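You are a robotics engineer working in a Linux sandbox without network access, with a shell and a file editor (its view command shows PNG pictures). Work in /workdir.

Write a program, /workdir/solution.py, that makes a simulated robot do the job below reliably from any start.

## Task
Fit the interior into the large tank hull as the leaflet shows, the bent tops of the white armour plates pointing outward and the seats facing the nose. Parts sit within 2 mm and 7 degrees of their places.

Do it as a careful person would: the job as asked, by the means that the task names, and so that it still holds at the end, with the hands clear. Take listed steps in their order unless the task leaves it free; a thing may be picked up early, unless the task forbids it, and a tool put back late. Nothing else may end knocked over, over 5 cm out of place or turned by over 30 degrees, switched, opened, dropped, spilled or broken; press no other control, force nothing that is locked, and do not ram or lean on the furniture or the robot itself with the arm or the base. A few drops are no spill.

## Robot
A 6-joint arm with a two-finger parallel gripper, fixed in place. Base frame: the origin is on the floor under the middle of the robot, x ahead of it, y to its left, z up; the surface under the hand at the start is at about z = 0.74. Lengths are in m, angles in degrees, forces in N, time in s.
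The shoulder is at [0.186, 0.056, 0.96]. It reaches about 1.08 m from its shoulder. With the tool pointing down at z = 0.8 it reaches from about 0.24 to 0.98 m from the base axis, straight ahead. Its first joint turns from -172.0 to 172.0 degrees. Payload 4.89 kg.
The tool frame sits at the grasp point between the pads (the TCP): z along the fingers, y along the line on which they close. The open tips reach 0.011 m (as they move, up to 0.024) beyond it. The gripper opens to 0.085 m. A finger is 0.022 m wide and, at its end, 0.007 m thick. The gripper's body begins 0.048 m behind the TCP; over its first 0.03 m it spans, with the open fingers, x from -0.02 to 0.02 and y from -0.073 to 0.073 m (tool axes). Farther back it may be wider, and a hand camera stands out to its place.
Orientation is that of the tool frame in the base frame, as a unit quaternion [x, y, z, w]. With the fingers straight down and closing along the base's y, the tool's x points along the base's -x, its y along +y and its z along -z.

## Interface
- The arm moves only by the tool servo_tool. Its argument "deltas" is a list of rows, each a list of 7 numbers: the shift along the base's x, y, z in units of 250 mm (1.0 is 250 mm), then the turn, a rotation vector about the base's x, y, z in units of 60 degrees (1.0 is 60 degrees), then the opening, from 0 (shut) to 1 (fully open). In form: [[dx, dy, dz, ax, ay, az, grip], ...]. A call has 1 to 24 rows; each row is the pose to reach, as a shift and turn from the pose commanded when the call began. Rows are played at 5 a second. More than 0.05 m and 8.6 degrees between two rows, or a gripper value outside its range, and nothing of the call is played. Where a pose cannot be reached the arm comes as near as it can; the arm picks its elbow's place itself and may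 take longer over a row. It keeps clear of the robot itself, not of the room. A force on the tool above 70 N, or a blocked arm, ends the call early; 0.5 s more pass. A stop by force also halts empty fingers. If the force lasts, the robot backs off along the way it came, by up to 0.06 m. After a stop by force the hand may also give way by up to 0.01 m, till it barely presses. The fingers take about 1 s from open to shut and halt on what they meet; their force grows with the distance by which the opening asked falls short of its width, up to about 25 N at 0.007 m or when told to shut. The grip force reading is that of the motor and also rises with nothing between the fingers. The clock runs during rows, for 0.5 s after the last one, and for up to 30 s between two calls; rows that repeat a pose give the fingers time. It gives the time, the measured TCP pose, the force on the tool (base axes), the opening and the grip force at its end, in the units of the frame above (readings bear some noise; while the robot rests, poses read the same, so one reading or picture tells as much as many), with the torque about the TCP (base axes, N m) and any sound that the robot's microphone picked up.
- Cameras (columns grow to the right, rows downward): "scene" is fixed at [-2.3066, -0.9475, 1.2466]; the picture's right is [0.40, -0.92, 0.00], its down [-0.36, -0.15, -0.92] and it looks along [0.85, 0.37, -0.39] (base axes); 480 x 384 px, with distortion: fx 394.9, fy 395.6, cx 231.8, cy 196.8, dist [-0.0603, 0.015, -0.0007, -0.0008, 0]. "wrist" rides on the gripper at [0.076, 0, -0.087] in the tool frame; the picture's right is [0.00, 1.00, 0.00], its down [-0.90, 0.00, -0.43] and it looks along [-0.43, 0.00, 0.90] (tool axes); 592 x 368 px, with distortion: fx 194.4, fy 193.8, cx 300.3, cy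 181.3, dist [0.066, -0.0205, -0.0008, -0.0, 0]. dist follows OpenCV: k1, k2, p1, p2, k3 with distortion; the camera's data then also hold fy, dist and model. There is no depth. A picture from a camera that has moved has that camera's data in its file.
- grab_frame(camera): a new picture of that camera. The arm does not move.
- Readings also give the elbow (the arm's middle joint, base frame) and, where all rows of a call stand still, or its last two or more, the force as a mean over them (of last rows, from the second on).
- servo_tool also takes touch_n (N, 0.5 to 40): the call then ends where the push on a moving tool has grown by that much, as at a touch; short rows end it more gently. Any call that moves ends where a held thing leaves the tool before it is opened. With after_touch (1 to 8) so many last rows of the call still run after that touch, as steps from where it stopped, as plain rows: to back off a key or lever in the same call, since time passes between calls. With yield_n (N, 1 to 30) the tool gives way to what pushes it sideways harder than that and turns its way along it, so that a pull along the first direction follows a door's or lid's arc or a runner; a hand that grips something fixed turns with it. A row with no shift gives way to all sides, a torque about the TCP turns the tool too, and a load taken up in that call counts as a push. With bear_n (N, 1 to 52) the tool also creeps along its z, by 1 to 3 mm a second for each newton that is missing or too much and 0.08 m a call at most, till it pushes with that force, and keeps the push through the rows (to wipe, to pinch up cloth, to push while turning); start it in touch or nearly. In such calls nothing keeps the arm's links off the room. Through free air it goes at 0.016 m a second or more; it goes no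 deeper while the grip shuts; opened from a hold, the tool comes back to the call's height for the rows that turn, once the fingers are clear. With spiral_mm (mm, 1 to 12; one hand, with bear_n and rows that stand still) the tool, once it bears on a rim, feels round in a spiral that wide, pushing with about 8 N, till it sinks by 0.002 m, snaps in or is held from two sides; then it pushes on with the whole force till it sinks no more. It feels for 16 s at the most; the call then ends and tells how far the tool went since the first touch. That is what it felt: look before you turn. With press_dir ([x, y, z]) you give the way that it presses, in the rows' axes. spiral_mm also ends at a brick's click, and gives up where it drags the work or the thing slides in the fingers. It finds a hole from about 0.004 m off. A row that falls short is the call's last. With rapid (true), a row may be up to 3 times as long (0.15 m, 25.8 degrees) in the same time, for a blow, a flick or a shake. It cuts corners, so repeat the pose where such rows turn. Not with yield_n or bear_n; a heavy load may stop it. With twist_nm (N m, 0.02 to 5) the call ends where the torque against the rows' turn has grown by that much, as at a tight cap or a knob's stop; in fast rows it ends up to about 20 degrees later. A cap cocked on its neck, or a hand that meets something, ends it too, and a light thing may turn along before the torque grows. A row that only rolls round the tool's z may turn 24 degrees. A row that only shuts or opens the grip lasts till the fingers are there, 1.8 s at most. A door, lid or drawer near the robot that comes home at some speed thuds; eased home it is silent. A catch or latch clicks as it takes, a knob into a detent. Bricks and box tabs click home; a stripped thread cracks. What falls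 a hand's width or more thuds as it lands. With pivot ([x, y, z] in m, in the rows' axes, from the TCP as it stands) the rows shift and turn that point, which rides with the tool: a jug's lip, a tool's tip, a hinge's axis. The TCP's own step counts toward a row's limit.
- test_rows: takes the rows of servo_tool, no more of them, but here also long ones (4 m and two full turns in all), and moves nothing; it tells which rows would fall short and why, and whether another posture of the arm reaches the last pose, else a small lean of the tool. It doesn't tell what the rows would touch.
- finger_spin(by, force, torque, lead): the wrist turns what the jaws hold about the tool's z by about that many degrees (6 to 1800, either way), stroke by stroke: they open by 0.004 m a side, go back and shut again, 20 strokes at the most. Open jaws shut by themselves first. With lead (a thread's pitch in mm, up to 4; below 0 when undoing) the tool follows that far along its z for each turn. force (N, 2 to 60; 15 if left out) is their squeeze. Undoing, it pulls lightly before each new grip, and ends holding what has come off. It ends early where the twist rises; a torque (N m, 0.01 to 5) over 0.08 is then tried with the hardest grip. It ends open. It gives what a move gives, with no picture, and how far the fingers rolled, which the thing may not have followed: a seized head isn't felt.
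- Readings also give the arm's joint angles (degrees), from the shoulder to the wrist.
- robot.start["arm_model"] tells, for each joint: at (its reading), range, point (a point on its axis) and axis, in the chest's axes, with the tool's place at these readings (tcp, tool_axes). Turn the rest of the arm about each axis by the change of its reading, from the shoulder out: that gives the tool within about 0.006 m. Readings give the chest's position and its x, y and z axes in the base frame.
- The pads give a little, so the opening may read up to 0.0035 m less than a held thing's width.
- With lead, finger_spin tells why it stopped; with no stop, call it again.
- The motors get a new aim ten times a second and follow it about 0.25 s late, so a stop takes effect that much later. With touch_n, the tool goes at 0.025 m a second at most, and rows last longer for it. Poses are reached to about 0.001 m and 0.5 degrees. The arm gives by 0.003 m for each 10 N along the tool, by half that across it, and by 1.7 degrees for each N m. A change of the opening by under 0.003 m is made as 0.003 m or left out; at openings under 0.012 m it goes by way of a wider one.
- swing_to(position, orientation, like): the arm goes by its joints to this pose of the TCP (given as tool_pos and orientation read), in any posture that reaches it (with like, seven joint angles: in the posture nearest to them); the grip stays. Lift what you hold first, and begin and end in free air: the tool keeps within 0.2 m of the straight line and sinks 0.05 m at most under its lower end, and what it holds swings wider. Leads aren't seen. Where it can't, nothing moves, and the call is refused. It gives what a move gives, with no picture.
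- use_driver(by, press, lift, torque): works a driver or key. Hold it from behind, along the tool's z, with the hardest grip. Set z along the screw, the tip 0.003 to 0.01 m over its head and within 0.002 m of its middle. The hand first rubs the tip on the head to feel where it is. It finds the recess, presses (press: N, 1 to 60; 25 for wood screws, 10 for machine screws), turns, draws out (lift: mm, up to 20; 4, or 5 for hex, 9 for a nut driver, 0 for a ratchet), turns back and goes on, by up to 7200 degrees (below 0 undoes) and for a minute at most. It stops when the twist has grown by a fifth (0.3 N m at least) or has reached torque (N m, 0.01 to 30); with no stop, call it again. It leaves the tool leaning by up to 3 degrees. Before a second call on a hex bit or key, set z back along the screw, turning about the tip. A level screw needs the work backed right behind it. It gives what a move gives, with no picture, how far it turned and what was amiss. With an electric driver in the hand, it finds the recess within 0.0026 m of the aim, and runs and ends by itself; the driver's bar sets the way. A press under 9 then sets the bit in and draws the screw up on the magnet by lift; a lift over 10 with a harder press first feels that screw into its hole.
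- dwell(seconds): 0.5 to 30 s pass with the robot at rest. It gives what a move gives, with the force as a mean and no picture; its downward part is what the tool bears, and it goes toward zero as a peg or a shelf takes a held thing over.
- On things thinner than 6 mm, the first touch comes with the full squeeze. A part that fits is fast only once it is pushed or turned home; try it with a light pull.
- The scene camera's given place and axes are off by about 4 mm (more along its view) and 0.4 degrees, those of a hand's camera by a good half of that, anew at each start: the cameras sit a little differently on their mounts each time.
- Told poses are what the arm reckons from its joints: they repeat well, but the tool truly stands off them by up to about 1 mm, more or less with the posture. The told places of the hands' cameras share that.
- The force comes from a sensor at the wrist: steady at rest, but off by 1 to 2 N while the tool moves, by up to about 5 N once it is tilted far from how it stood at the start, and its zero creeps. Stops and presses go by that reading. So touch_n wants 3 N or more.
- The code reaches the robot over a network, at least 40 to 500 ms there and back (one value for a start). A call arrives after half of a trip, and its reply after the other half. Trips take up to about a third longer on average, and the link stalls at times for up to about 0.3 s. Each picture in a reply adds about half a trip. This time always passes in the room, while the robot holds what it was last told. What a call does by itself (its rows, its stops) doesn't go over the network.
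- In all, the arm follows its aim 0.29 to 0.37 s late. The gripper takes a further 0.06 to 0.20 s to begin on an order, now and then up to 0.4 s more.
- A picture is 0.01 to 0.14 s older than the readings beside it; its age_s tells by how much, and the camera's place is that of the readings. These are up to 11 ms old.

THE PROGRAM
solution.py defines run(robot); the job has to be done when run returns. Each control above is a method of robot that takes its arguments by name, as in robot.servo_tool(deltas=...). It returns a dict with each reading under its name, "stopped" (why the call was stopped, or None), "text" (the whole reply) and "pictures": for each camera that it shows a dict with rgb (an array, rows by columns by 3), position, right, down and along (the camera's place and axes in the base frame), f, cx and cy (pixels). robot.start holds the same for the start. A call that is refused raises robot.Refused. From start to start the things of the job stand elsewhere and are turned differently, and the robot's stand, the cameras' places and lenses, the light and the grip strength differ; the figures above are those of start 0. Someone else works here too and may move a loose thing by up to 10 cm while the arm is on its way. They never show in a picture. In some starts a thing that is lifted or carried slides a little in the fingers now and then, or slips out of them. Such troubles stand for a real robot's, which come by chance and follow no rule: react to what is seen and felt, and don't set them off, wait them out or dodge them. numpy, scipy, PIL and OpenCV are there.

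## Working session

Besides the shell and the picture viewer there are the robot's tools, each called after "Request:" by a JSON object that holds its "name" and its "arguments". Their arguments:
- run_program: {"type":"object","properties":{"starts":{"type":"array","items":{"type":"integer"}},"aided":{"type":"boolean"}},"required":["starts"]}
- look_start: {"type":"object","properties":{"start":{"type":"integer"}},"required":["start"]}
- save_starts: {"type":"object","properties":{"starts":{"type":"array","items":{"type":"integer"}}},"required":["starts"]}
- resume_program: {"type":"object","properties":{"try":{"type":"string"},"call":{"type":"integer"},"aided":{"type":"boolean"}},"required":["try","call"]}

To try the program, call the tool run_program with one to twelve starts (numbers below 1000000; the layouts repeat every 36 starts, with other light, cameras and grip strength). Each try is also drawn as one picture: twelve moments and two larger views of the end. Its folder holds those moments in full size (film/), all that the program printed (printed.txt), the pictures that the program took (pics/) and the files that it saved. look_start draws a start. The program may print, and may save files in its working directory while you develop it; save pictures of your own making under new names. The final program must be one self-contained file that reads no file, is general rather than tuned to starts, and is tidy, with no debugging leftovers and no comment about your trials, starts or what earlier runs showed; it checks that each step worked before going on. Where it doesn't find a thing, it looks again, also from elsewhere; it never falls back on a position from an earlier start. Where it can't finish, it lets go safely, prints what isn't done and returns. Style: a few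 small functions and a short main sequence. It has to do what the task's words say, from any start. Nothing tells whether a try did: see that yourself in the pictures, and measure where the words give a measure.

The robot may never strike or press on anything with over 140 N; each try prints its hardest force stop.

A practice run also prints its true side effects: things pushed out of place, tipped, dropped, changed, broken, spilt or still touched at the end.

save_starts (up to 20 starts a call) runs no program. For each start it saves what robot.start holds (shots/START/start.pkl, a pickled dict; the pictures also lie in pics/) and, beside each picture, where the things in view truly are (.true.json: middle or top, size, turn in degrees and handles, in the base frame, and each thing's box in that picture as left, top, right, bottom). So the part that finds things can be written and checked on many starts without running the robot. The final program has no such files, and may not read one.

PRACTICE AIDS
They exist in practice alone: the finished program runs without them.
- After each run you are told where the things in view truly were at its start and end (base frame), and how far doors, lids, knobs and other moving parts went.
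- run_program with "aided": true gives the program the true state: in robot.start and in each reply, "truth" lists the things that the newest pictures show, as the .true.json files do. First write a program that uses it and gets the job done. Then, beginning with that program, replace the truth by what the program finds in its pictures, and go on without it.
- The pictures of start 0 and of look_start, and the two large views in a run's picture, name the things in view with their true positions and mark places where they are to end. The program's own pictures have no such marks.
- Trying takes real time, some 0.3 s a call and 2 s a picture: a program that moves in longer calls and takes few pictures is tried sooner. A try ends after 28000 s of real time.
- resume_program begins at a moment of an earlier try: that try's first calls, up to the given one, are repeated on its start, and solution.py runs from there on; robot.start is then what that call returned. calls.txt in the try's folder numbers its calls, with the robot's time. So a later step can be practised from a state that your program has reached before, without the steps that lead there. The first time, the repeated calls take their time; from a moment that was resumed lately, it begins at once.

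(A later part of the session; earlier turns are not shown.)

```bash
cd /workdir; ls; ls src; wc -l src/*; ls runs | tail -20
```

```text
an.py
ba.py
cal0.npy
cal6.pkl
dev.py
dims.py
ed.py
fs.py
ih.pkl
lab.py
lay.py
leaf.py
lib.py
m_grip.py
m_ins.py
m_j5.py
m_push.py
m_snug.py
m_survey.py
m_touch.py
o1.txt
o2.txt
paints.pkl
pics
probe2.pkl
rec.py
res.py
runs
sh.py
shots
solution.py
src
src_014
start0
t.py
t2.py
t3.py
tc.py
tc2.py
tf.py
tp.py
util.py
v
a_geometry.py
b_models.py
c_arm.py
d_edges.py
e_find.py
f_plan.py
g_do.py
  244 src/a_geometry.py
  131 src/b_models.py
  141 src/c_arm.py
  168 src/d_edges.py
  332 src/e_find.py
  186 src/f_plan.py
  374 src/g_do.py
 1576 total
020_start107
020_start108
020_start109
020_start110
020_start111
020_start112
021_start102
022_start107
023_start101
023_start103
023_start104
023_start106
023_start108
023_start110
023_start111
023_start112
023_start114
023_start118
023_start123
023_start125
```

```bash
cd /workdir; cat src/a_geometry.py src/b_models.py
```

```text
"""Fits the interior into the tank hull in the order of the leaflet.

Lengths are in mm and angles in degrees. Places are given in the bench frame:
its origin is on the mat under the hull's middle, x points to the nose, z up.
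"""
from collections import Counter, namedtuple
from contextlib import suppress
from functools import lru_cache
from itertools import product

import cv2
import numpy as np
from numpy.linalg import inv, norm
from scipy.spatial import ConvexHull
from scipy.spatial.transform import Rotation

X, Y, Z = np.eye(3)
DEBUG = {}  #D
note = lambda *a: None  #D


class Trouble(Exception):
    """A step did not work."""


# ---------------------------------------------------------------- geometry

def pose(shift=(0, 0, 0), turn=(0, 0, 0)):
    """Pose matrices from shifts and rotation vectors, one or many."""
    shift, turn = np.broadcast_arrays(np.asarray(shift, float), np.asarray(turn, float))
    out = np.zeros(shift.shape[:-1] + (4, 4))
    out[..., :3, :3] = Rotation.from_rotvec(np.radians(turn).reshape(-1, 3)).as_matrix().reshape(*turn.shape, 3)
    out[..., :3, 3], out[..., 3, 3] = shift, 1
    return out


def apply(at, points):
    return points @ at[..., :3, :3].swapaxes(-1, -2) + at[..., None, :3, 3]


def rotvec(at):
    return np.degrees(Rotation.from_matrix(at[..., :3, :3]).as_rotvec())


def nudged(at, shift, turn=(0, 0, 0), about=(0, 0, 0)):
    """The pose, shifted and turned along the outer axes about one of its own points."""
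    pivot = at[:3, :3] @ about + at[:3, 3]
    return pose(pivot + shift, turn) @ pose(-pivot) @ at


def unit(v):
    return v / np.maximum(norm(v, axis=-1, keepdims=True), 1e-9)


def angle(a, b):
    return np.degrees(np.arccos(np.clip((unit(a) * unit(b)).sum(-1), -1, 1)))


def sphere(count):
    height, turn = np.linspace(-1, 1, 2 * count + 1)[1::2], 2.39996 * np.arange(count)
    return np.array([np.sqrt(1 - height ** 2) * np.cos(turn), np.sqrt(1 - height ** 2) * np.sin(turn), height]).T


BEARINGS = sphere(200)


class Solid:
    """A convex piece of one paint."""

    def __init__(self, corners, paint):
        corners = np.asarray(corners, float)
        hull = ConvexHull(corners)
        self.paint, self.corners, self.volume = paint, corners[hull.vertices], hull.volume
        self.lo, self.hi = corners.min(0), corners.max(0)
        planes, face = np.unique(hull.equations.round(5) + 0., axis=0, return_inverse=True)
        self.normals, self.offsets = planes[:, :3], -planes[:, 3]
        self.triangles = corners[hull.simplices], self.normals[face]
        self.edges = [(*corners[np.delete(hull.simplices[i], k)], *self.normals[face[[i, j]]])
                      for i, near in enumerate(hull.neighbors) for k, j in enumerate(near)
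                      if i < j and face[i] != face[j]]

    def gap(self, points):
        return (points @ self.normals.T - self.offsets).max(-1)


def span(value):
    return (-value, value) if np.isscalar(value) else value


def box(x, y, z, paint, bevel=0):
    """A box from three ranges; a single number is a half width."""
    corners = np.array(list(product(span(x), span(y), span(z))), float)
    inward = np.sign(corners.mean(0) - corners) * bevel
    return Solid(np.vstack([corners + inward * (1 - axis) for axis in (X, Y, Z)]), paint)


def prism(axis, length, outline, paint):
    return Solid([np.insert(np.array(p, float), axis, end) for p in outline for end in span(length)], paint)


def drum(axis, length, middle, radius, paint, sides=24):
    turn = np.arange(sides) * 2 * np.pi / sides
    return prism(axis, length, middle + radius * np.c_[np.cos(turn), np.sin(turn)], paint)


def mirrored(solids, axis=1):
    return solids + [Solid(s.corners * (1 - 2 * np.eye(3)[axis]), s.paint) for s in solids]


class Shape:
    """A rigid union of solids."""

    def __init__(self, solids):
        self.solids = solids
        self.corners = np.vstack([s.corners for s in solids])
        self.lo, self.hi = self.corners.min(0), self.corners.max(0)
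        self.middle = (self.lo + self.hi) / 2
        self.radius = norm(self.corners - self.middle, axis=1).max()
        self.middles = np.array([s.lo + s.hi for s in solids]) / 2
        self.radii = norm([s.hi - s.lo for s in solids], axis=1) / 2
        self.grain = round(self.radius ** .5 * .8)
        self.centre = np.average([s.corners.mean(0) for s in solids], 0, [s.volume for s in solids])

    def gap(self, points):
        return np.min([s.gap(points) for s in self.solids], 0)

    @lru_cache(None)
    def outline(self, step):
        """Points on the edges: place, direction, the normals of both faces, paint."""
        rows, paints = [], []
        for solid in self.solids:
            for a, b, left, right in solid.edges:
                count = max(1, round(norm(b - a) / step))
                rows += [(a + (b - a) * (k + .5) / count, unit(b - a), left, right) for k in range(count)]
                paints += [solid.paint] * count
        rows = np.array(rows)
        bare = np.all([self.gap(rows[:, 0] + .05 * unit(a * rows[:, 2] + b * rows[:, 3])) > 0
                       for a, b in ((1, 1), (1, -.3), (-.3, 1))], 0)
        return (*rows[bare].swapaxes(0, 1), np.array(paints)[bare])

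    @lru_cache(None)
    def skin(self, step):
        """Points on the surface, about a step apart: place, normal times area, paint."""
        rows, paints = [], []
        for solid in self.solids:
            corners, normals = solid.triangles
            for normal in solid.normals:
                face = corners[normals @ normal > .99999]
                sides = (face - np.roll(face, 1, 1)).reshape(-1, 3)
                u = unit(np.cross(normal, np.eye(3)[np.abs(normal).argmin()])) if len(sides) else X
                axes = np.array([u, np.cross(normal, u)])
                flat = face.reshape(-1, 3) @ axes.T
                count = np.maximum(1, np.round(np.ptp(flat, axis=0) / step)).astype(int)
                cell = np.ptp(flat, axis=0) / count
                grid = (flat.min(0) + (np.argwhere(np.ones(count)) + .5) * cell) @ axes + face[0, 0] @ normal * normal
                grid = grid[solid.gap(grid) < .01]
                rows += [(point, normal * cell.prod()) for point in grid]
                paints += [solid.paint] * len(grid)
        rows = np.array(rows)
        bare = self.gap(rows[:, 0] + .05 * unit(rows[:, 1])) > 0
        return rows[bare, 0], rows[bare, 1], np.array(paints)[bare]

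    def edges_shown(self, step, eye):
        """Which points of the outline lie on a contour or a sharp crease that faces the eye."""
        points, _, left, right, _ = self.outline(step)
        facing = ((eye - points) * left).sum(1) > 0, ((eye - points) * right).sum(1) > 0
        return (facing[0] ^ facing[1]) | (facing[0] & ((left * right).sum(1) < .65))

    @lru_cache(None)
    def exposure(self, step):
        """Which points of the skin and of the outline can be seen from each of the BEARINGS."""
        def bare(points):
            return np.array([(1 - cast(eye, points - eye, [Body(self)])[0]) * 300 < .3 for eye in eyes])

        eyes = self.middle + 300 * BEARINGS
        return bare(self.skin(step)[0]), bare(self.outline(step)[0]) & [self.edges_shown(step, eye) for eye in eyes]

    @lru_cache(None)
    def rests(self, tilt=0):
        """The turns in which it lies still on a flat top, even if that is tilted so much."""
        faces, sides = ConvexHull(self.corners - self.centre).equations, []

        def lands(down):
            return faces[(down @ faces[:, :3].T / -faces[:, 3]).argmax(-1), :3]

        for down in (-Z, X, -X, Y, -Y, Z):
            for _ in range(6):
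                down = lands(down)
            tilted = down + np.tan(np.radians(tilt)) * unit(np.cross(BEARINGS, down))
            if all(angle(down, side) > 15 for side in sides) and angle(lands(tilted), down).max() < 1:
                sides.append(down)
        return np.array([pose(turn=unit(np.cross(down + 1e-6 * Y, -Z)) * angle(down, -Z)) for down in sides])


class Body:
    def __init__(self, shape, at=np.eye(4)):
        self.shape, self.at = shape, at

    @property
    def middle(self):
        return self.at[:3, :3] @ self.shape.middle + self.at[:3, 3]


def gap(points, bodies, reach=15, hollow=()):
    """Each point's distance from the nearest body, up to reach; solids of the hollow paints don't count."""
    flat = points.reshape(-1, 3)
    out = np.full(len(flat), float(reach))
    lo, hi = flat.min(0) - reach, flat.max(0) + reach
    for body in bodies:
        corners = apply(body.at, body.shape.corners)
        low, high = corners.min(0), corners.max(0)
        if (low > hi).any() or (high < lo).any():
            continue
        near = np.flatnonzero(((flat > low - reach) & (flat < high + reach)).all(1))
        local = apply(inv(body.at), flat[near])
        for solid in (solid for solid in body.shape.solids if solid.paint not in hollow):
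            k = np.flatnonzero(((local > solid.lo - reach) & (local < solid.hi + reach)).all(1))
            out[near[k]] = np.minimum(out[near[k]], solid.gap(local[k]))
    return out.reshape(points.shape[:-1])


def cast(origin, rays, bodies):
    """How far along each ray the first body lies, in ray lengths, and its paint there."""
    depth, paint = np.full(len(rays), np.inf), np.zeros(len(rays), int)
    heading = unit(rays)

    def towards(headings, offsets, radii):
        spare = (offsets ** 2).sum(1) - radii ** 2
        return offsets @ headings.T > np.where(spare > 0, np.sqrt(np.abs(spare)), -np.inf)[:, None]

    middles, radii = np.array([b.middle for b in bodies]), np.array([b.shape.radius for b in bodies])
    for body, near in zip(bodies, map(np.flatnonzero, towards(heading, middles - origin, radii))):
        if not len(near):
            continue
        start, local = (origin - body.at[:3, 3]) @ body.at[:3, :3], rays[near] @ body.at[:3, :3]
        aimed = towards(heading[near] @ body.at[:3, :3], body.shape.middles - start, body.shape.radii)
        for number in np.flatnonzero(aimed.any(1)):
            solid, k = body.shape.solids[number], np.flatnonzero(aimed[number])
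            slope = solid.normals @ local[k].T + 1e-12
            cross = (solid.offsets - solid.normals @ start)[:, None] / slope
            enter = np.where(slope < 0, cross, 0).max(0)
            hit = (enter > 0) & (enter < np.where(slope > 0, cross, np.inf).min(0)) & (enter < depth[near[k]])
            depth[near[k[hit]]], paint[near[k[hit]]] = enter[hit], solid.paint
    return depth, paint


# ---------------------------------------------------------------- what the things look like

(ANY, WHITE, RED, BROWN, OLIVE, DARK, METAL, BRASS, GREY,
 MAT, WOOD, TAPE, RACK, GREEN, TYRE, RIM, FLOOR, SIDE, HAND) = range(19)

# Lightness, warmth and greenness of each paint against the mean of mat and table, then their spreads.
PAINTS = {WHITE: (20, 9, -2, 50, 3, 1.3), RED: (-69, 48, -32, 40, 6, 4), BROWN: (-48, 30, -9, 32, 5, 2.2),
          OLIVE: (-80, 17, 14, 32, 9, 4.5), DARK: (-74, 6, -5, 36, 4.5, 2.5), METAL: (-16, 4, -3, 55, 14, 5),
          GREY: (-48, 6, -2, 30, 4, 3), MAT: (-35, -26, -2, 45, 4, 1.8), WOOD: (10, 27, 2, 28, 3, 1.6),
          TAPE: (35, 15, 1, 25, 2.5, 1.3), RACK: (-25, 27, 1, 50, 5, 2.5), GREEN: (-76, 18, 16, 45, 4, 4),
          TYRE: (-80, 9, 1, 40, 5, 7), RIM: (-25, 6, -2, 35, 2.5, 2.5), FLOOR: (-30, 4, -4, 25, 2, 1.5),
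          BRASS: (0, 42, 18, 45, 16, 7)}


def plate(half):
    return [box(half, 2, (0, 56), WHITE), box(half, (2, 10.8), (54.2, 56), WHITE),
            box(half, (9.2, 10.8), (45.4, 54.2), WHITE)]


SHAPES = {name: Shape(solids) for name, solids in {
    'gearbox': [box(15.2, 20.6, (0, 41), METAL), drum(1, 14.4, (0, 46), 6, DARK, 16)] + mirrored([
        drum(1, (20.6, 26.5), (0, 27), 8, METAL, 12), drum(1, (26.5, 30), (0, 27), 14.9, GREY),
        drum(1, (30, 42), (0, 27), 15.2, BROWN), drum(1, (42, 45.5), (0, 27), 14.9, GREY)]),
    'engine': [box(32, 12, (0, 9.5), DARK), box(39.5, 15.5, (9.5, 30), METAL),
               drum(2, (30, 52.7), (0, 0), 6, GREY, 16), drum(2, (52.7, 60), (0, 0), 3, GREY, 12)] + mirrored([
        prism(0, 35, [(3, 30), (16, 30), (21, 44), (8.2, 46)], METAL),
        box(35.7, (8.3, 19.7), (44.5, 50.8), DARK, 1.2), box(32.6, (17, 22.9), (33.8, 42.2), BROWN)]),
    'air cleaner': [drum(2, (0, 10), (0, 0), 16, RED, 32), drum(2, (10, 11), (0, 0), 17, RED, 32),
                    drum(2, (11, 13.6), (0, 0), 2.4, METAL, 6)],
    'radiator': [box(38, 5, (0, 46.3), DARK), box(37.6, 4.5, (46.3, 53.7), DARK),
                 drum(2, (53.7, 55.3), (0, 0), 2.8, BRASS, 12)],
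    'locker': [box(10.7, 28, (0, 20.5), OLIVE), box(8.6, 25, (20.5, 20.9), GREY)]
    + mirrored([box(10.9, (15.8, 19), (11.5, 20), METAL)]),
    'seat': [box(13, 13, (0, 12), DARK), box((-13, -11.8), 10.8, (12, 40), DARK),
             box((-8, 13), 12.1, (12, 18.2), BROWN, 1.1), box((-11.8, -6.2), 12.8, (17.5, 44), BROWN, 1.1)],
    'fan bulkhead': [box(2, 56, (0, 54), RED), drum(0, 4.4, (0, 31.7), 18.5, GREY)],
    'engine bulkhead': [box(2, 56, (0, 54), WHITE), box(2.1, 15, (14, 46), GREY), box(2.2, 7, (39, 41), DARK)]
    + mirrored([box(2.1, (22, 48), (20, 44), GREY), box(2.2, (30, 40), (37, 39), DARK)]),
    'long plate': plate(26), 'medium plate': plate(20), 'short plate': plate(15)}.items()}

FLOOR_Z = 28

# Sockets in the hull, in the leaflet's order: part, x, y, turn, the foot's half sizes, the rim's height.
SOCKETS = [('gearbox', -143, 0, 0, 15, 20, 5), ('engine', -58, 0, 0, 32, 12, 5),
           *[('radiator', -58, y, 0, 38, 5, 7) for y in (44, -44)],
           *[('locker', x, 0, 0, 11, 28, 5) for x in (28, 70)],
           *[('seat', 122, y, 0, 13, 13, 5) for y in (21, -21)],
           ('engine bulkhead', -6, 0, 0, 2, 52, 8), ('fan bulkhead', -112, 0, 0, 2, 52, 8),
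           *[(name + ' plate', x, y, turn, half, 2, 8) for y, turn in ((46, 0), (-46, 180))
             for name, x, half in (('long', 30, 26), ('medium', 83, 20), ('short', 126, 15))]]

# Wooden racks on the mat: part, x, y, the foot's half sizes.
RACKS = [('long plate', -190, -153, 26, 2), ('short plate', -112, -153, 15, 2), ('medium plate', -40, -153, 20, 2),
         ('long plate', 40, -153, 26, 2), ('medium plate', 115, -153, 20, 2), ('short plate', 185, -153, 15, 2),
         ('radiator', -335, 21, 38, 5), ('radiator', -335, 75, 38, 5),
         ('fan bulkhead', -245, 25, 2, 56), ('engine bulkhead', 245, 25, 2, 56)]


Station = namedtuple('Station', 'at depth cost')


def sockets():
    """The parts in the leaflet's order, each with the poses in which it may end."""
    for name, x, y, turn, *_, depth in SOCKETS:
        one_way = name == 'seat' or 'plate' in name
        yield name, [Station(pose((x, y, FLOOR_Z), (turn + a) * Z), depth, 0) for a in (0, 180)[:2 - one_way]]
        if name == 'engine':
            yield 'air cleaner', [Station(pose((x, y, FLOOR_Z + 52.7), a * Z), 7.3, 0) for a in range(0, 360, 45)]


STEPS = list(sockets())


@lru_cache(None)
def racks_for(name):
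    """The poses in which a part can stand in a rack."""
    stations, turns = [], (0, 90, -90, 180) if 'bulkhead' in name else (0,)
    for (_, x, y, *slot), turn, yaw in product(RACKS, turns, (0, 90, 180, 270)):
        at = pose(turn=yaw * Z) @ pose(turn=turn * X)
        corners = apply(at, SHAPES[name].solids[0].corners)
        spare = slot - np.ptp(corners, axis=0)[:2] / 2
        if abs(spare.min()) < .3:
            foot = np.r_[corners.mean(0)[:2], corners[:, 2].min()]
            stations.append(Station(pose((x, y, 0) - foot) @ at, 10, .5 * (spare.max() < 2)))
    return stations


def block(x, y, half_x, half_y, wall, z, paint):
    return box((x - half_x - wall, x + half_x + wall), (y - half_y - wall, y + half_y + wall), z, paint)


RIMS = [block(x, y, a, b, 2.6, (FLOOR_Z, FLOOR_Z + h + 1), RIM) for _, x, y, _, a, b, h in SOCKETS]
HULL = Shape([*RIMS, box((-163, 146), 59, (25, FLOOR_Z), FLOOR),
              prism(1, 59, [(-163, 29), (-163, 25), (-185, 53), (-180, 53)], GREEN),
              prism(1, 59, [(146, 29), (146, 25), (158, 25), (190, 53), (182, 53)], GREEN)] + mirrored([
    prism(1, (58.8, 62), [(-163, 25), (158, 25), (190, 53), (176, 66), (-178, 66), (-185, 53)], GREEN),
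    drum(1, (67, 89), (-167, 49), 19, METAL, 16), drum(1, (67, 87), (168, 51), 15, GREEN, 16),
    *[drum(1, (67, 89), (x, 26), 26, TYRE, 16) for x in (-116, -62, -8, 56, 112)]]))
STANDS = Shape([block(x, y, a, b, 5.6, (0, 10), RACK) for _, x, y, a, b in RACKS]
               + mirrored([box(150, (89.5, 99.5), (0, 10), RACK)]))
TABLE = Shape([box((-700, 468), (-245, 600), (-40, -8), WOOD), box((468, 900), (-245, 600), (-40, -8), SIDE),
               box(400, (-195, 105), (-8, -.5), RACK), box(399.5, (-194.5, 104.5), (-.5, 0), MAT),
               box((-385, -215), (-194, -179), (0, .1), TAPE), box((580, 900), (-100, 200), (-8, 45), ANY),
               box((-800, -688), (-900, 600), (-40, 700), ANY), box((-700, 900), (520, 600), (-40, 700), ANY)])
FIXTURES = [Body(shape) for shape in (HULL, STANDS, TABLE)]
SHEET = Shape([prism(0, 211, [(0, 0), (8, 0), (152, 264), (160, 264)], WHITE)])
LEAFLET = Shape([prism(0, 217, [(-6, 0), (-6, 8), (150, 272), (205, 272), (205, 0)], ANY)])

# The hand, in the tool frame.
DOWN = pose(turn=180 * X)
MOUNT = pose((75.65, 0, -86.15)) @ pose(turn=-25.48 * Y) @ pose(turn=90 * Z)


def tip(opening):
    """How far the finger tips stand beyond the tool's point."""
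    return np.sqrt(57.5 ** 2 - (opening / 2 - 5.6) ** 2) - 33


@lru_cache(None)
def hand_shape(opening):
    y, z = opening / 2, tip(opening)
    return Shape(mirrored([
        box(11, (y, y + 7.5), (z - 38, z), HAND),
        prism(0, 8, [(y + 7, z - 3), (y + 11, z - 12), (y + 14, z - 38), (y + 7, z - 38)], HAND),
        prism(0, 14, [(y + 1, z - 37), (y + 9, z - 33), (y + 31, z - 47), (y + 31, z - 56), (y + 1, z - 50)], HAND),
        prism(0, 19.5, [(y + 1, z - 42), (y + 10, z - 39), (y + 31, z - 52), (67, -70), (67, -95), (6, -80)], HAND)]) + [
        Solid([(x * a, y * b, h) for x, y, h in ((31, 14, -59.5), (38, 38, -76), (38, 38, -290))
               for a in (-1, 1) for b in (-1, 1)], HAND),
        box((38, 98), 20, (-122, -76), HAND)])
```

```bash
cd /workdir; cat src/c_arm.py src/d_edges.py
```

```text
# ---------------------------------------------------------------- the arm and its camera

SHOULDER, UPPER_ARM, FOREARM, SIDESTEP, WRIST_LINK, TOOL_LENGTH = np.array([60, 0, 960]), 425, 392, 134, 100, 242
MAST_HEAD = np.array([-250, -190, 1570])


def posture(tool, slack=0):
    """For tool poses in the base frame: the wrist's three joints, the roll angle, and whether the arm gets there."""
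    along = tool[..., :3, 2]
    centre = tool[..., :3, 3] - TOOL_LENGTH * along - SHOULDER
    distance = np.maximum(norm(centre[..., :2], axis=-1), SIDESTEP)
    swing = np.arctan2(centre[..., 1], centre[..., 0]) - np.arcsin(SIDESTEP / distance)
    out = np.stack([np.cos(swing), np.sin(swing), 0 * swing], -1)
    side = np.cross(Z, out)
    link, bend = unit(np.cross(side, along)), angle(side, along)
    wrist = centre + WRIST_LINK * link
    forward, height = (wrist * out).sum(-1), wrist[..., 2]
    stretch = np.hypot(forward, height)
    cosine = (UPPER_ARM ** 2 + stretch ** 2 - FOREARM ** 2) / (2 * UPPER_ARM * stretch)
    rise = (np.arctan2(height, forward) + np.arccos(np.clip(cosine, -1, 1)))[..., None]
    elbow = SHOULDER + UPPER_ARM * (np.cos(rise) * out + np.sin(rise) * Z)
    roll = np.degrees(np.arctan2((link * tool[..., :3, 1]).sum(-1), (link * tool[..., :3, 0]).sum(-1)))
    clear_of_stand, clear_of_mast = np.maximum(forward - 305, height + 58), norm(elbow - MAST_HEAD, axis=-1) - 354
    spare = np.min([UPPER_ARM + FOREARM - 11 - stretch, stretch - 235, forward - 120, bend - 27, 142 - bend,
                    165 - np.abs(roll), clear_of_stand, clear_of_mast], 0)
    return np.stack([centre, wrist, wrist - SIDESTEP * side], -2) + SHOULDER, roll, spare + slack > 0


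def between(start, end, share):
    """Tool poses in the base frame on a straight line, rolling the way that the last joint allows."""
    rolls = posture(np.array([start, end]))[1]
    lean = unit(np.cross(start[:3, 2], end[:3, 2])) * angle(start[:3, 2], end[:3, 2])
    path = pose(start[:3, 3] + np.outer(share, end[:3, 3] - start[:3, 3]), np.outer(share, lean))
    path[:, :3, :3] = path[:, :3, :3] @ start[:3, :3]
    return path @ pose(turn=np.outer(posture(path)[1] - rolls[0] - share * (rolls[1] - rolls[0]), Z))


class Arm:
    def __init__(self, robot):
        self.robot, self.bench, self.eye_error, self.grip = robot, np.eye(4), np.eye(4), 85
        self.cast_of_light = np.zeros(3)
        self.read(robot.start)

    def read(self, reply):
        self.told = pose(1000 * np.array(reply['tool_pos']), Rotation.from_quat(reply['orientation']).as_rotvec(True))
        self.opening, self.force = 1000 * reply['opening'], np.array(reply['force'])
        return not reply['stopped']

    @property
    def at(self):
        return inv(self.bench) @ self.told

    def reaches(self, tool):
        return posture(self.bench @ tool)[2]

    def play(self, path, **options):
        """Sends base-frame poses as rows; false if the arm was stopped or fell short."""
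        for first in range(0, len(path), 22):
            rows = path[first:first + 22]
            deltas = np.c_[(rows[:, :3, 3] - self.told[:3, 3]) / 250, rotvec(rows @ inv(self.told)) / 60,
                           np.full(len(rows), np.clip(self.grip / 85, 0, 1))]
            try:
                went = self.read(self.robot.servo_tool(deltas=deltas.tolist(), **options))
            except self.robot.Refused:
                return False
            if not went or norm((self.told - rows[-1])[:3, 3]) > 8 or norm(rotvec(self.told @ inv(rows[-1]))) > 3:
                return False
        return True

    def move(self, *goals, step=45, turn_step=8., **options):
        """Goes through the goals in straight lines, slowing down at each."""
        path, start = [], self.told
        for goal in goals:
            end = self.bench @ goal
            fine = between(start, end, np.linspace(0, 1, 21))
            size = 20 * max(norm(np.diff(fine[:, :3, 3], axis=0), axis=1).max() / step,
                            norm(rotvec(fine[1:] @ inv(fine[:-1])), axis=1).max() / turn_step)
            strides = np.r_[.5, np.ones(int(np.ceil(max(size - .9, 0)))), .4]
            path, start = path + list(between(start, end, strides.cumsum() / strides.sum())), end
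        return self.play(np.array(path), **options)

    def set_grip(self, opening):
        self.grip = opening
        self.play(self.told[None])

    def picture(self):
        view = View(self, self.robot.grab_frame(camera='wrist')['pictures']['wrist'])
        self.told = view.told @ inv(MOUNT)
        return view


@lru_cache(None)
def straightening(f, fy, cx, cy, dist, size):
    lens = np.array([[f, 0, cx], [0, fy, cy], [0, 0, 1]])
    fine = np.array([[2 * f, 0, 2 * cx + .5], [0, 2 * f, 2 * cy + .5], [0, 0, 1]])
    return cv2.initUndistortRectifyMap(lens, np.array(dist), None, fine, (2 * size[1], 2 * size[0]), cv2.CV_32FC1)


class View:
    """A wrist picture, freed of distortion and enlarged twice for finding edges."""

    def __init__(self, arm, picture):
        self.arm, self.opening = arm, arm.opening
        self.f, self.centre = picture['f'], np.array([picture['cx'], picture['cy']])
        self.size = np.array(picture['rgb'].shape[1::-1])
        maps = straightening(self.f, picture['fy'], *self.centre, tuple(picture['dist']), picture['rgb'].shape)
        self.fine = cv2.remap(picture['rgb'], *maps, cv2.INTER_CUBIC, borderMode=cv2.BORDER_REPLICATE)
        axes = np.array([picture[name] for name in ('right', 'down', 'along')]).T
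        self.told = pose(1000 * np.array(picture['position']), Rotation.from_matrix(axes).as_rotvec(True))

    @property
    def at(self):
        return inv(self.arm.bench) @ self.told @ self.arm.eye_error

    @property
    def hand(self):
        return Body(hand_shape(round(self.opening)), inv(self.arm.bench) @ self.told @ inv(MOUNT))

    def flatten(self, local):
        return local[..., :2] / np.maximum(local[..., 2:], 1) * self.f + self.centre

    def pixels(self, points):
        return self.flatten(apply(inv(self.at), points))

    def inside(self, pixels, border=3):
        return ((pixels > border) & (pixels < self.size - 1 - border)).all(-1)

    def behind_hand(self, pixels):
        rays = np.dstack([(pixels - self.centre) / self.f, np.ones(pixels.shape[:2])]) @ self.at[:3, :3].T
        return np.isfinite(cast(self.at[:3, 3], rays.reshape(-1, 3), [self.hand])[0]).reshape(pixels.shape[:2])

    def sees(self, points, bodies):
        eye = self.at[:3, 3]
        reach = cast(eye, points - eye, [*bodies, self.hand])[0]
        return self.inside(self.pixels(points)) & ((1 - reach) * norm(points - eye, axis=1) < .5)

    def colours(self, pixels):
        spots = (2 * pixels + .5).astype(np.float32)
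        return cv2.remap(self.fine, spots[..., 0], spots[..., 1], cv2.INTER_LINEAR).astype(np.float32)


# ---------------------------------------------------------------- fitting models to the edges in pictures

def visible_edges(view, body, others):
    """The points of the body's outline that a picture can show, their directions, and which are on a socket's rim."""
    points, along, left, right, paint = body.shape.outline(2)
    keep, rim = body.shape.edges_shown(2, apply(inv(body.at), view.at[None, :3, 3])), paint == RIM
    if rim.any():
        keep &= rim & (left[:, 2] + right[:, 2] > .5)
    keep[keep] = view.sees(apply(body.at, points[keep]), [body, *others])
    return points[keep], along[keep], (left + right - np.outer(rim, Z))[keep], rim[keep]


def edge_marks(view, body, edges, reach, slide):
    """The edges' points, their normals in the picture, the pixels where they show, and which were found.
    With slide, all are first shifted together by up to that many pixels."""
    points, along, outward, rim = edges
    if not len(points):
        return points, points[:, :2], points[:, :2], rim
    start, ahead, beside = (view.pixels(apply(body.at, points + d)) for d in (0, along, outward))
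    normal = unit(ahead - start) @ [[0, 1], [-1, 0]]
    normal *= np.sign((normal * (beside - start)).sum(1) + 1e-9)[:, None]

    def contrast(spots):
        change = view.colours(spots - .5 * normal[:, None]) - view.colours(spots + .5 * normal[:, None])
        return np.where(rim[:, None], change.mean(2), norm(change, axis=2) / 1.7)

    if slide:
        shifts = np.argwhere(np.ones((4 * slide + 1,) * 2)) / 2 - slide
        start = start + shifts[np.clip(contrast(start[:, None] + shifts), -25, 25).sum(0).argmax()]
    offsets = np.arange(-reach - .25, reach + .26, .25)
    spots = start[:, None] + offsets[:, None] * normal[:, None]
    sideways = .7 * normal[:, None, ::-1] * (1, -1)
    strength = sum(contrast(spots + k * sideways) for k in (-1, 0, 1)) / 3
    before, here, after = strength[:, :-2], strength[:, 1:-1], strength[:, 2:]
    merit = np.where((here >= before) & (here > after) & (here > 4), here * np.exp(-(offsets[1:-1] / reach) ** 2), 0)
    best = np.arange(len(points)), merit.argmax(1)
    bend = np.minimum(before[best] - 2 * here[best] + after[best], -1e-6)
    offset = offsets[1:-1][best[1]] + .125 * np.clip((before[best] - after[best]) / bend, -1, 1)
    return points, normal, start + offset[:, None] * normal, merit[best] > 0


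def solve(misses, freedom, scale, guess=0):
    """The small change, of about the size of freedom, that makes the misses least; stray ones count little."""
    freedom = np.asarray(freedom, float)
    base, change = misses(guess + 0 * freedom), guess / freedom
    slopes = np.array([(misses(guess + d) - base) * 100 for d in np.diag(freedom / 100)]).T
    base = base - slopes @ change
    for _ in range(8):
        weights = 1 / (1 + ((base + slopes @ change) / scale) ** 2)
        change = -np.linalg.solve(slopes.T * weights @ slopes + np.eye(len(freedom)), slopes.T @ (weights * base))
    return change * freedom


def misses(pixels, marks):
    _, normal, seen, found = marks
    return ((pixels - seen) * normal).sum(1)[found]


def fit_edges(views, body, others, rounds, freedom=(3, 3, 3, 5, 5, 5), axes=np.eye(3), about=None):
    """The body moved onto its edges in the pictures, the share of them that fits, and their marks."""
    def moved(x):
        return Body(body.shape, nudged(body.at, axes @ x[:3], axes @ x[3:], body.shape.middle if about is None else about))

    def off(x):
        at = moved(x).at
        return np.concatenate([misses(view.flatten(apply(eye @ at, m[0])), m) for view, eye, m in zip(views, eyes, marks)])

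    change, eyes, least = np.zeros(6), [inv(view.at) for view in views], 2 * body.shape.radius
    edges = [visible_edges(view, body, others) for view in views]
    for reach, slide in rounds:
        marks = [edge_marks(view, moved(change), seen, reach, slide) for view, seen in zip(views, edges)]
        change = solve(off, freedom, reach / 3, change)
    return moved(change), (np.abs(off(change)) < .6).sum() / max(sum(len(m[0]) for m in marks), least * len(views)), marks


# ---------------------------------------------------------------- finding the hull

def bench_in(view, table_z):
    """The bench frame that best explains the hull's bright rims in one picture."""
    cell, count = 2., 560
    spots = (np.stack(np.meshgrid(np.arange(count), np.arange(count)), -1) - count / 2) * cell + view.at[:2, 3]
    points = np.dstack([spots, np.full((count, count), table_z + 43)])
    pixels = view.pixels(points)
    light = np.log(view.colours(pixels).mean(2) + 20)
    detail = np.clip(light - cv2.GaussianBlur(light, (0, 0), 2), -.2, .2) * (view.inside(pixels) & ~view.behind_hand(pixels))
    best = 0, np.eye(4)
    for turn in np.arange(0, 360, 1.5):
        pattern = np.zeros((180, 180), np.float32)
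        for rim in RIMS:
            (a, b), (c, d) = rim.lo[:2] + 1.3, rim.hi[:2] - 1.3
            corners = apply(pose(turn=turn * Z), np.array([(a, b, 0), (c, b, 0), (c, d, 0), (a, d, 0)]))
            cv2.polylines(pattern, [np.int32(16 * (corners[:, :2] / cell + 90))], True, 1, 1, cv2.LINE_8, 4)
        pattern = cv2.GaussianBlur(pattern, (0, 0), .7) - cv2.GaussianBlur(pattern, (0, 0), 2)
        _, score, _, (i, j) = cv2.minMaxLoc(cv2.matchTemplate(detail, pattern / norm(pattern), cv2.TM_CCORR))
        if score > best[0]:
            best = score, pose((*spots[j + 90, i + 90], table_z + 8), turn * Z)
    return best[1]


def find_rims(view):
    """Where the rims show in one picture, the share of their edges that fits, and the marks."""
    best = None, -1, None
    for z in (0, -4, 4, -8, 8):
        rounds = (3, 9), (3, 2), (2, 0), (1, 0)
        fit = fit_edges([view], Body(HULL, pose(z * Z)), [], rounds, (5, 5, 5, .2, .2, 1))
        best = max(best, fit, key=lambda f: f[1])
        if best[1] > .75:
            break
    return best


def calibrate(arm, views, bench_freedom):
    """Corrects the bench frame and the camera's mount from pictures of the rims."""
    marks = [(view, found[0]) for view in views for _, share, found in [find_rims(view)] if share > .48]
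    if len(marks) < 3:
        raise Trouble('the hull does not look as expected')

    def changed(x):
        return arm.bench @ pose(x[:3], x[3] * Z), arm.eye_error @ pose(x[4:7], x[7:])

    def off(x):
        bench, eye_error = changed(x)
        return np.concatenate([misses(view.flatten(apply(inv(view.told @ eye_error) @ bench, m[0])), m)
                               for view, m in marks]) / 10

    for _ in range(2):
        arm.bench, arm.eye_error = changed(solve(off, [*bench_freedom, 3, 3, 5, .3, .3, .3], 1))
    return off(np.zeros(10)).std() * 10, len(marks)


def upright(place, heading, lean=0, side=0):
    """The tool pointing down, its camera toward the heading; lean tips the camera's side down."""
    zero = 0 * np.asarray(heading + lean + side, float)[..., None]
    turns = [pose(turn=zero + np.multiply.outer(a, axis)) for a, axis in ((heading, Z), (lean, Y), (side, X))]
    return pose(place) @ turns[0] @ turns[1] @ turns[2] @ DOWN


def find_hull(arm, table_z=740):
    """Sets the bench frame. Each picture tells where to look next; if that fails, the hand feels its way round."""
    view, ahead = View(arm, arm.robot.start['pictures']['wrist']), arm.told[:3, 3]
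    arm.bench = bench_in(view, table_z)
    sure = find_rims(view)[1] > .48
    for swing in (None, None, -30, None, 30, None, -60, None, 60, None):
        middle = arm.bench[:3, 3] if swing is None or sure else pose(turn=swing * Z)[:3, :3] @ ahead * 1.3
        facing = np.degrees(np.arctan2(middle[1], middle[0]))
        arm.bench, distance = np.eye(4), np.clip(norm(middle[:2]), 450, 800)
        arm.move(pose(turn=facing * Z) @ upright((distance + 20, 0, table_z + 270), 180), **{} if sure else {'touch_n': 8})
        view = arm.picture()
        arm.bench = bench_in(view, table_z)
        sure = find_rims(view)[1] > .48
        if sure and norm(arm.bench[:2, 3] - middle[:2]) < 150:
            return
    raise Trouble('the hull was not found')


def study_hull(arm):
    """Looks at the rims from four sides, which tells how the camera really sits on the hand."""
    views = []
    for place, heading, lean in (((0, 30, 130), -90, 15), ((-20, 0, 125), 180, -15),
                                 ((20, -50, 130), 105, 15), ((10, 0, 125), 0, -15)):
        tools = upright(place, heading + np.array([0, 15, -15, 30, -30, 45, -45]), lean)
        if arm.reaches(tools).any():
            arm.move(tools[arm.reaches(tools).argmax()])
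            views.append(arm.picture())
    calibrate(arm, views, (5, 5, 1.5, 2))
    return views
```

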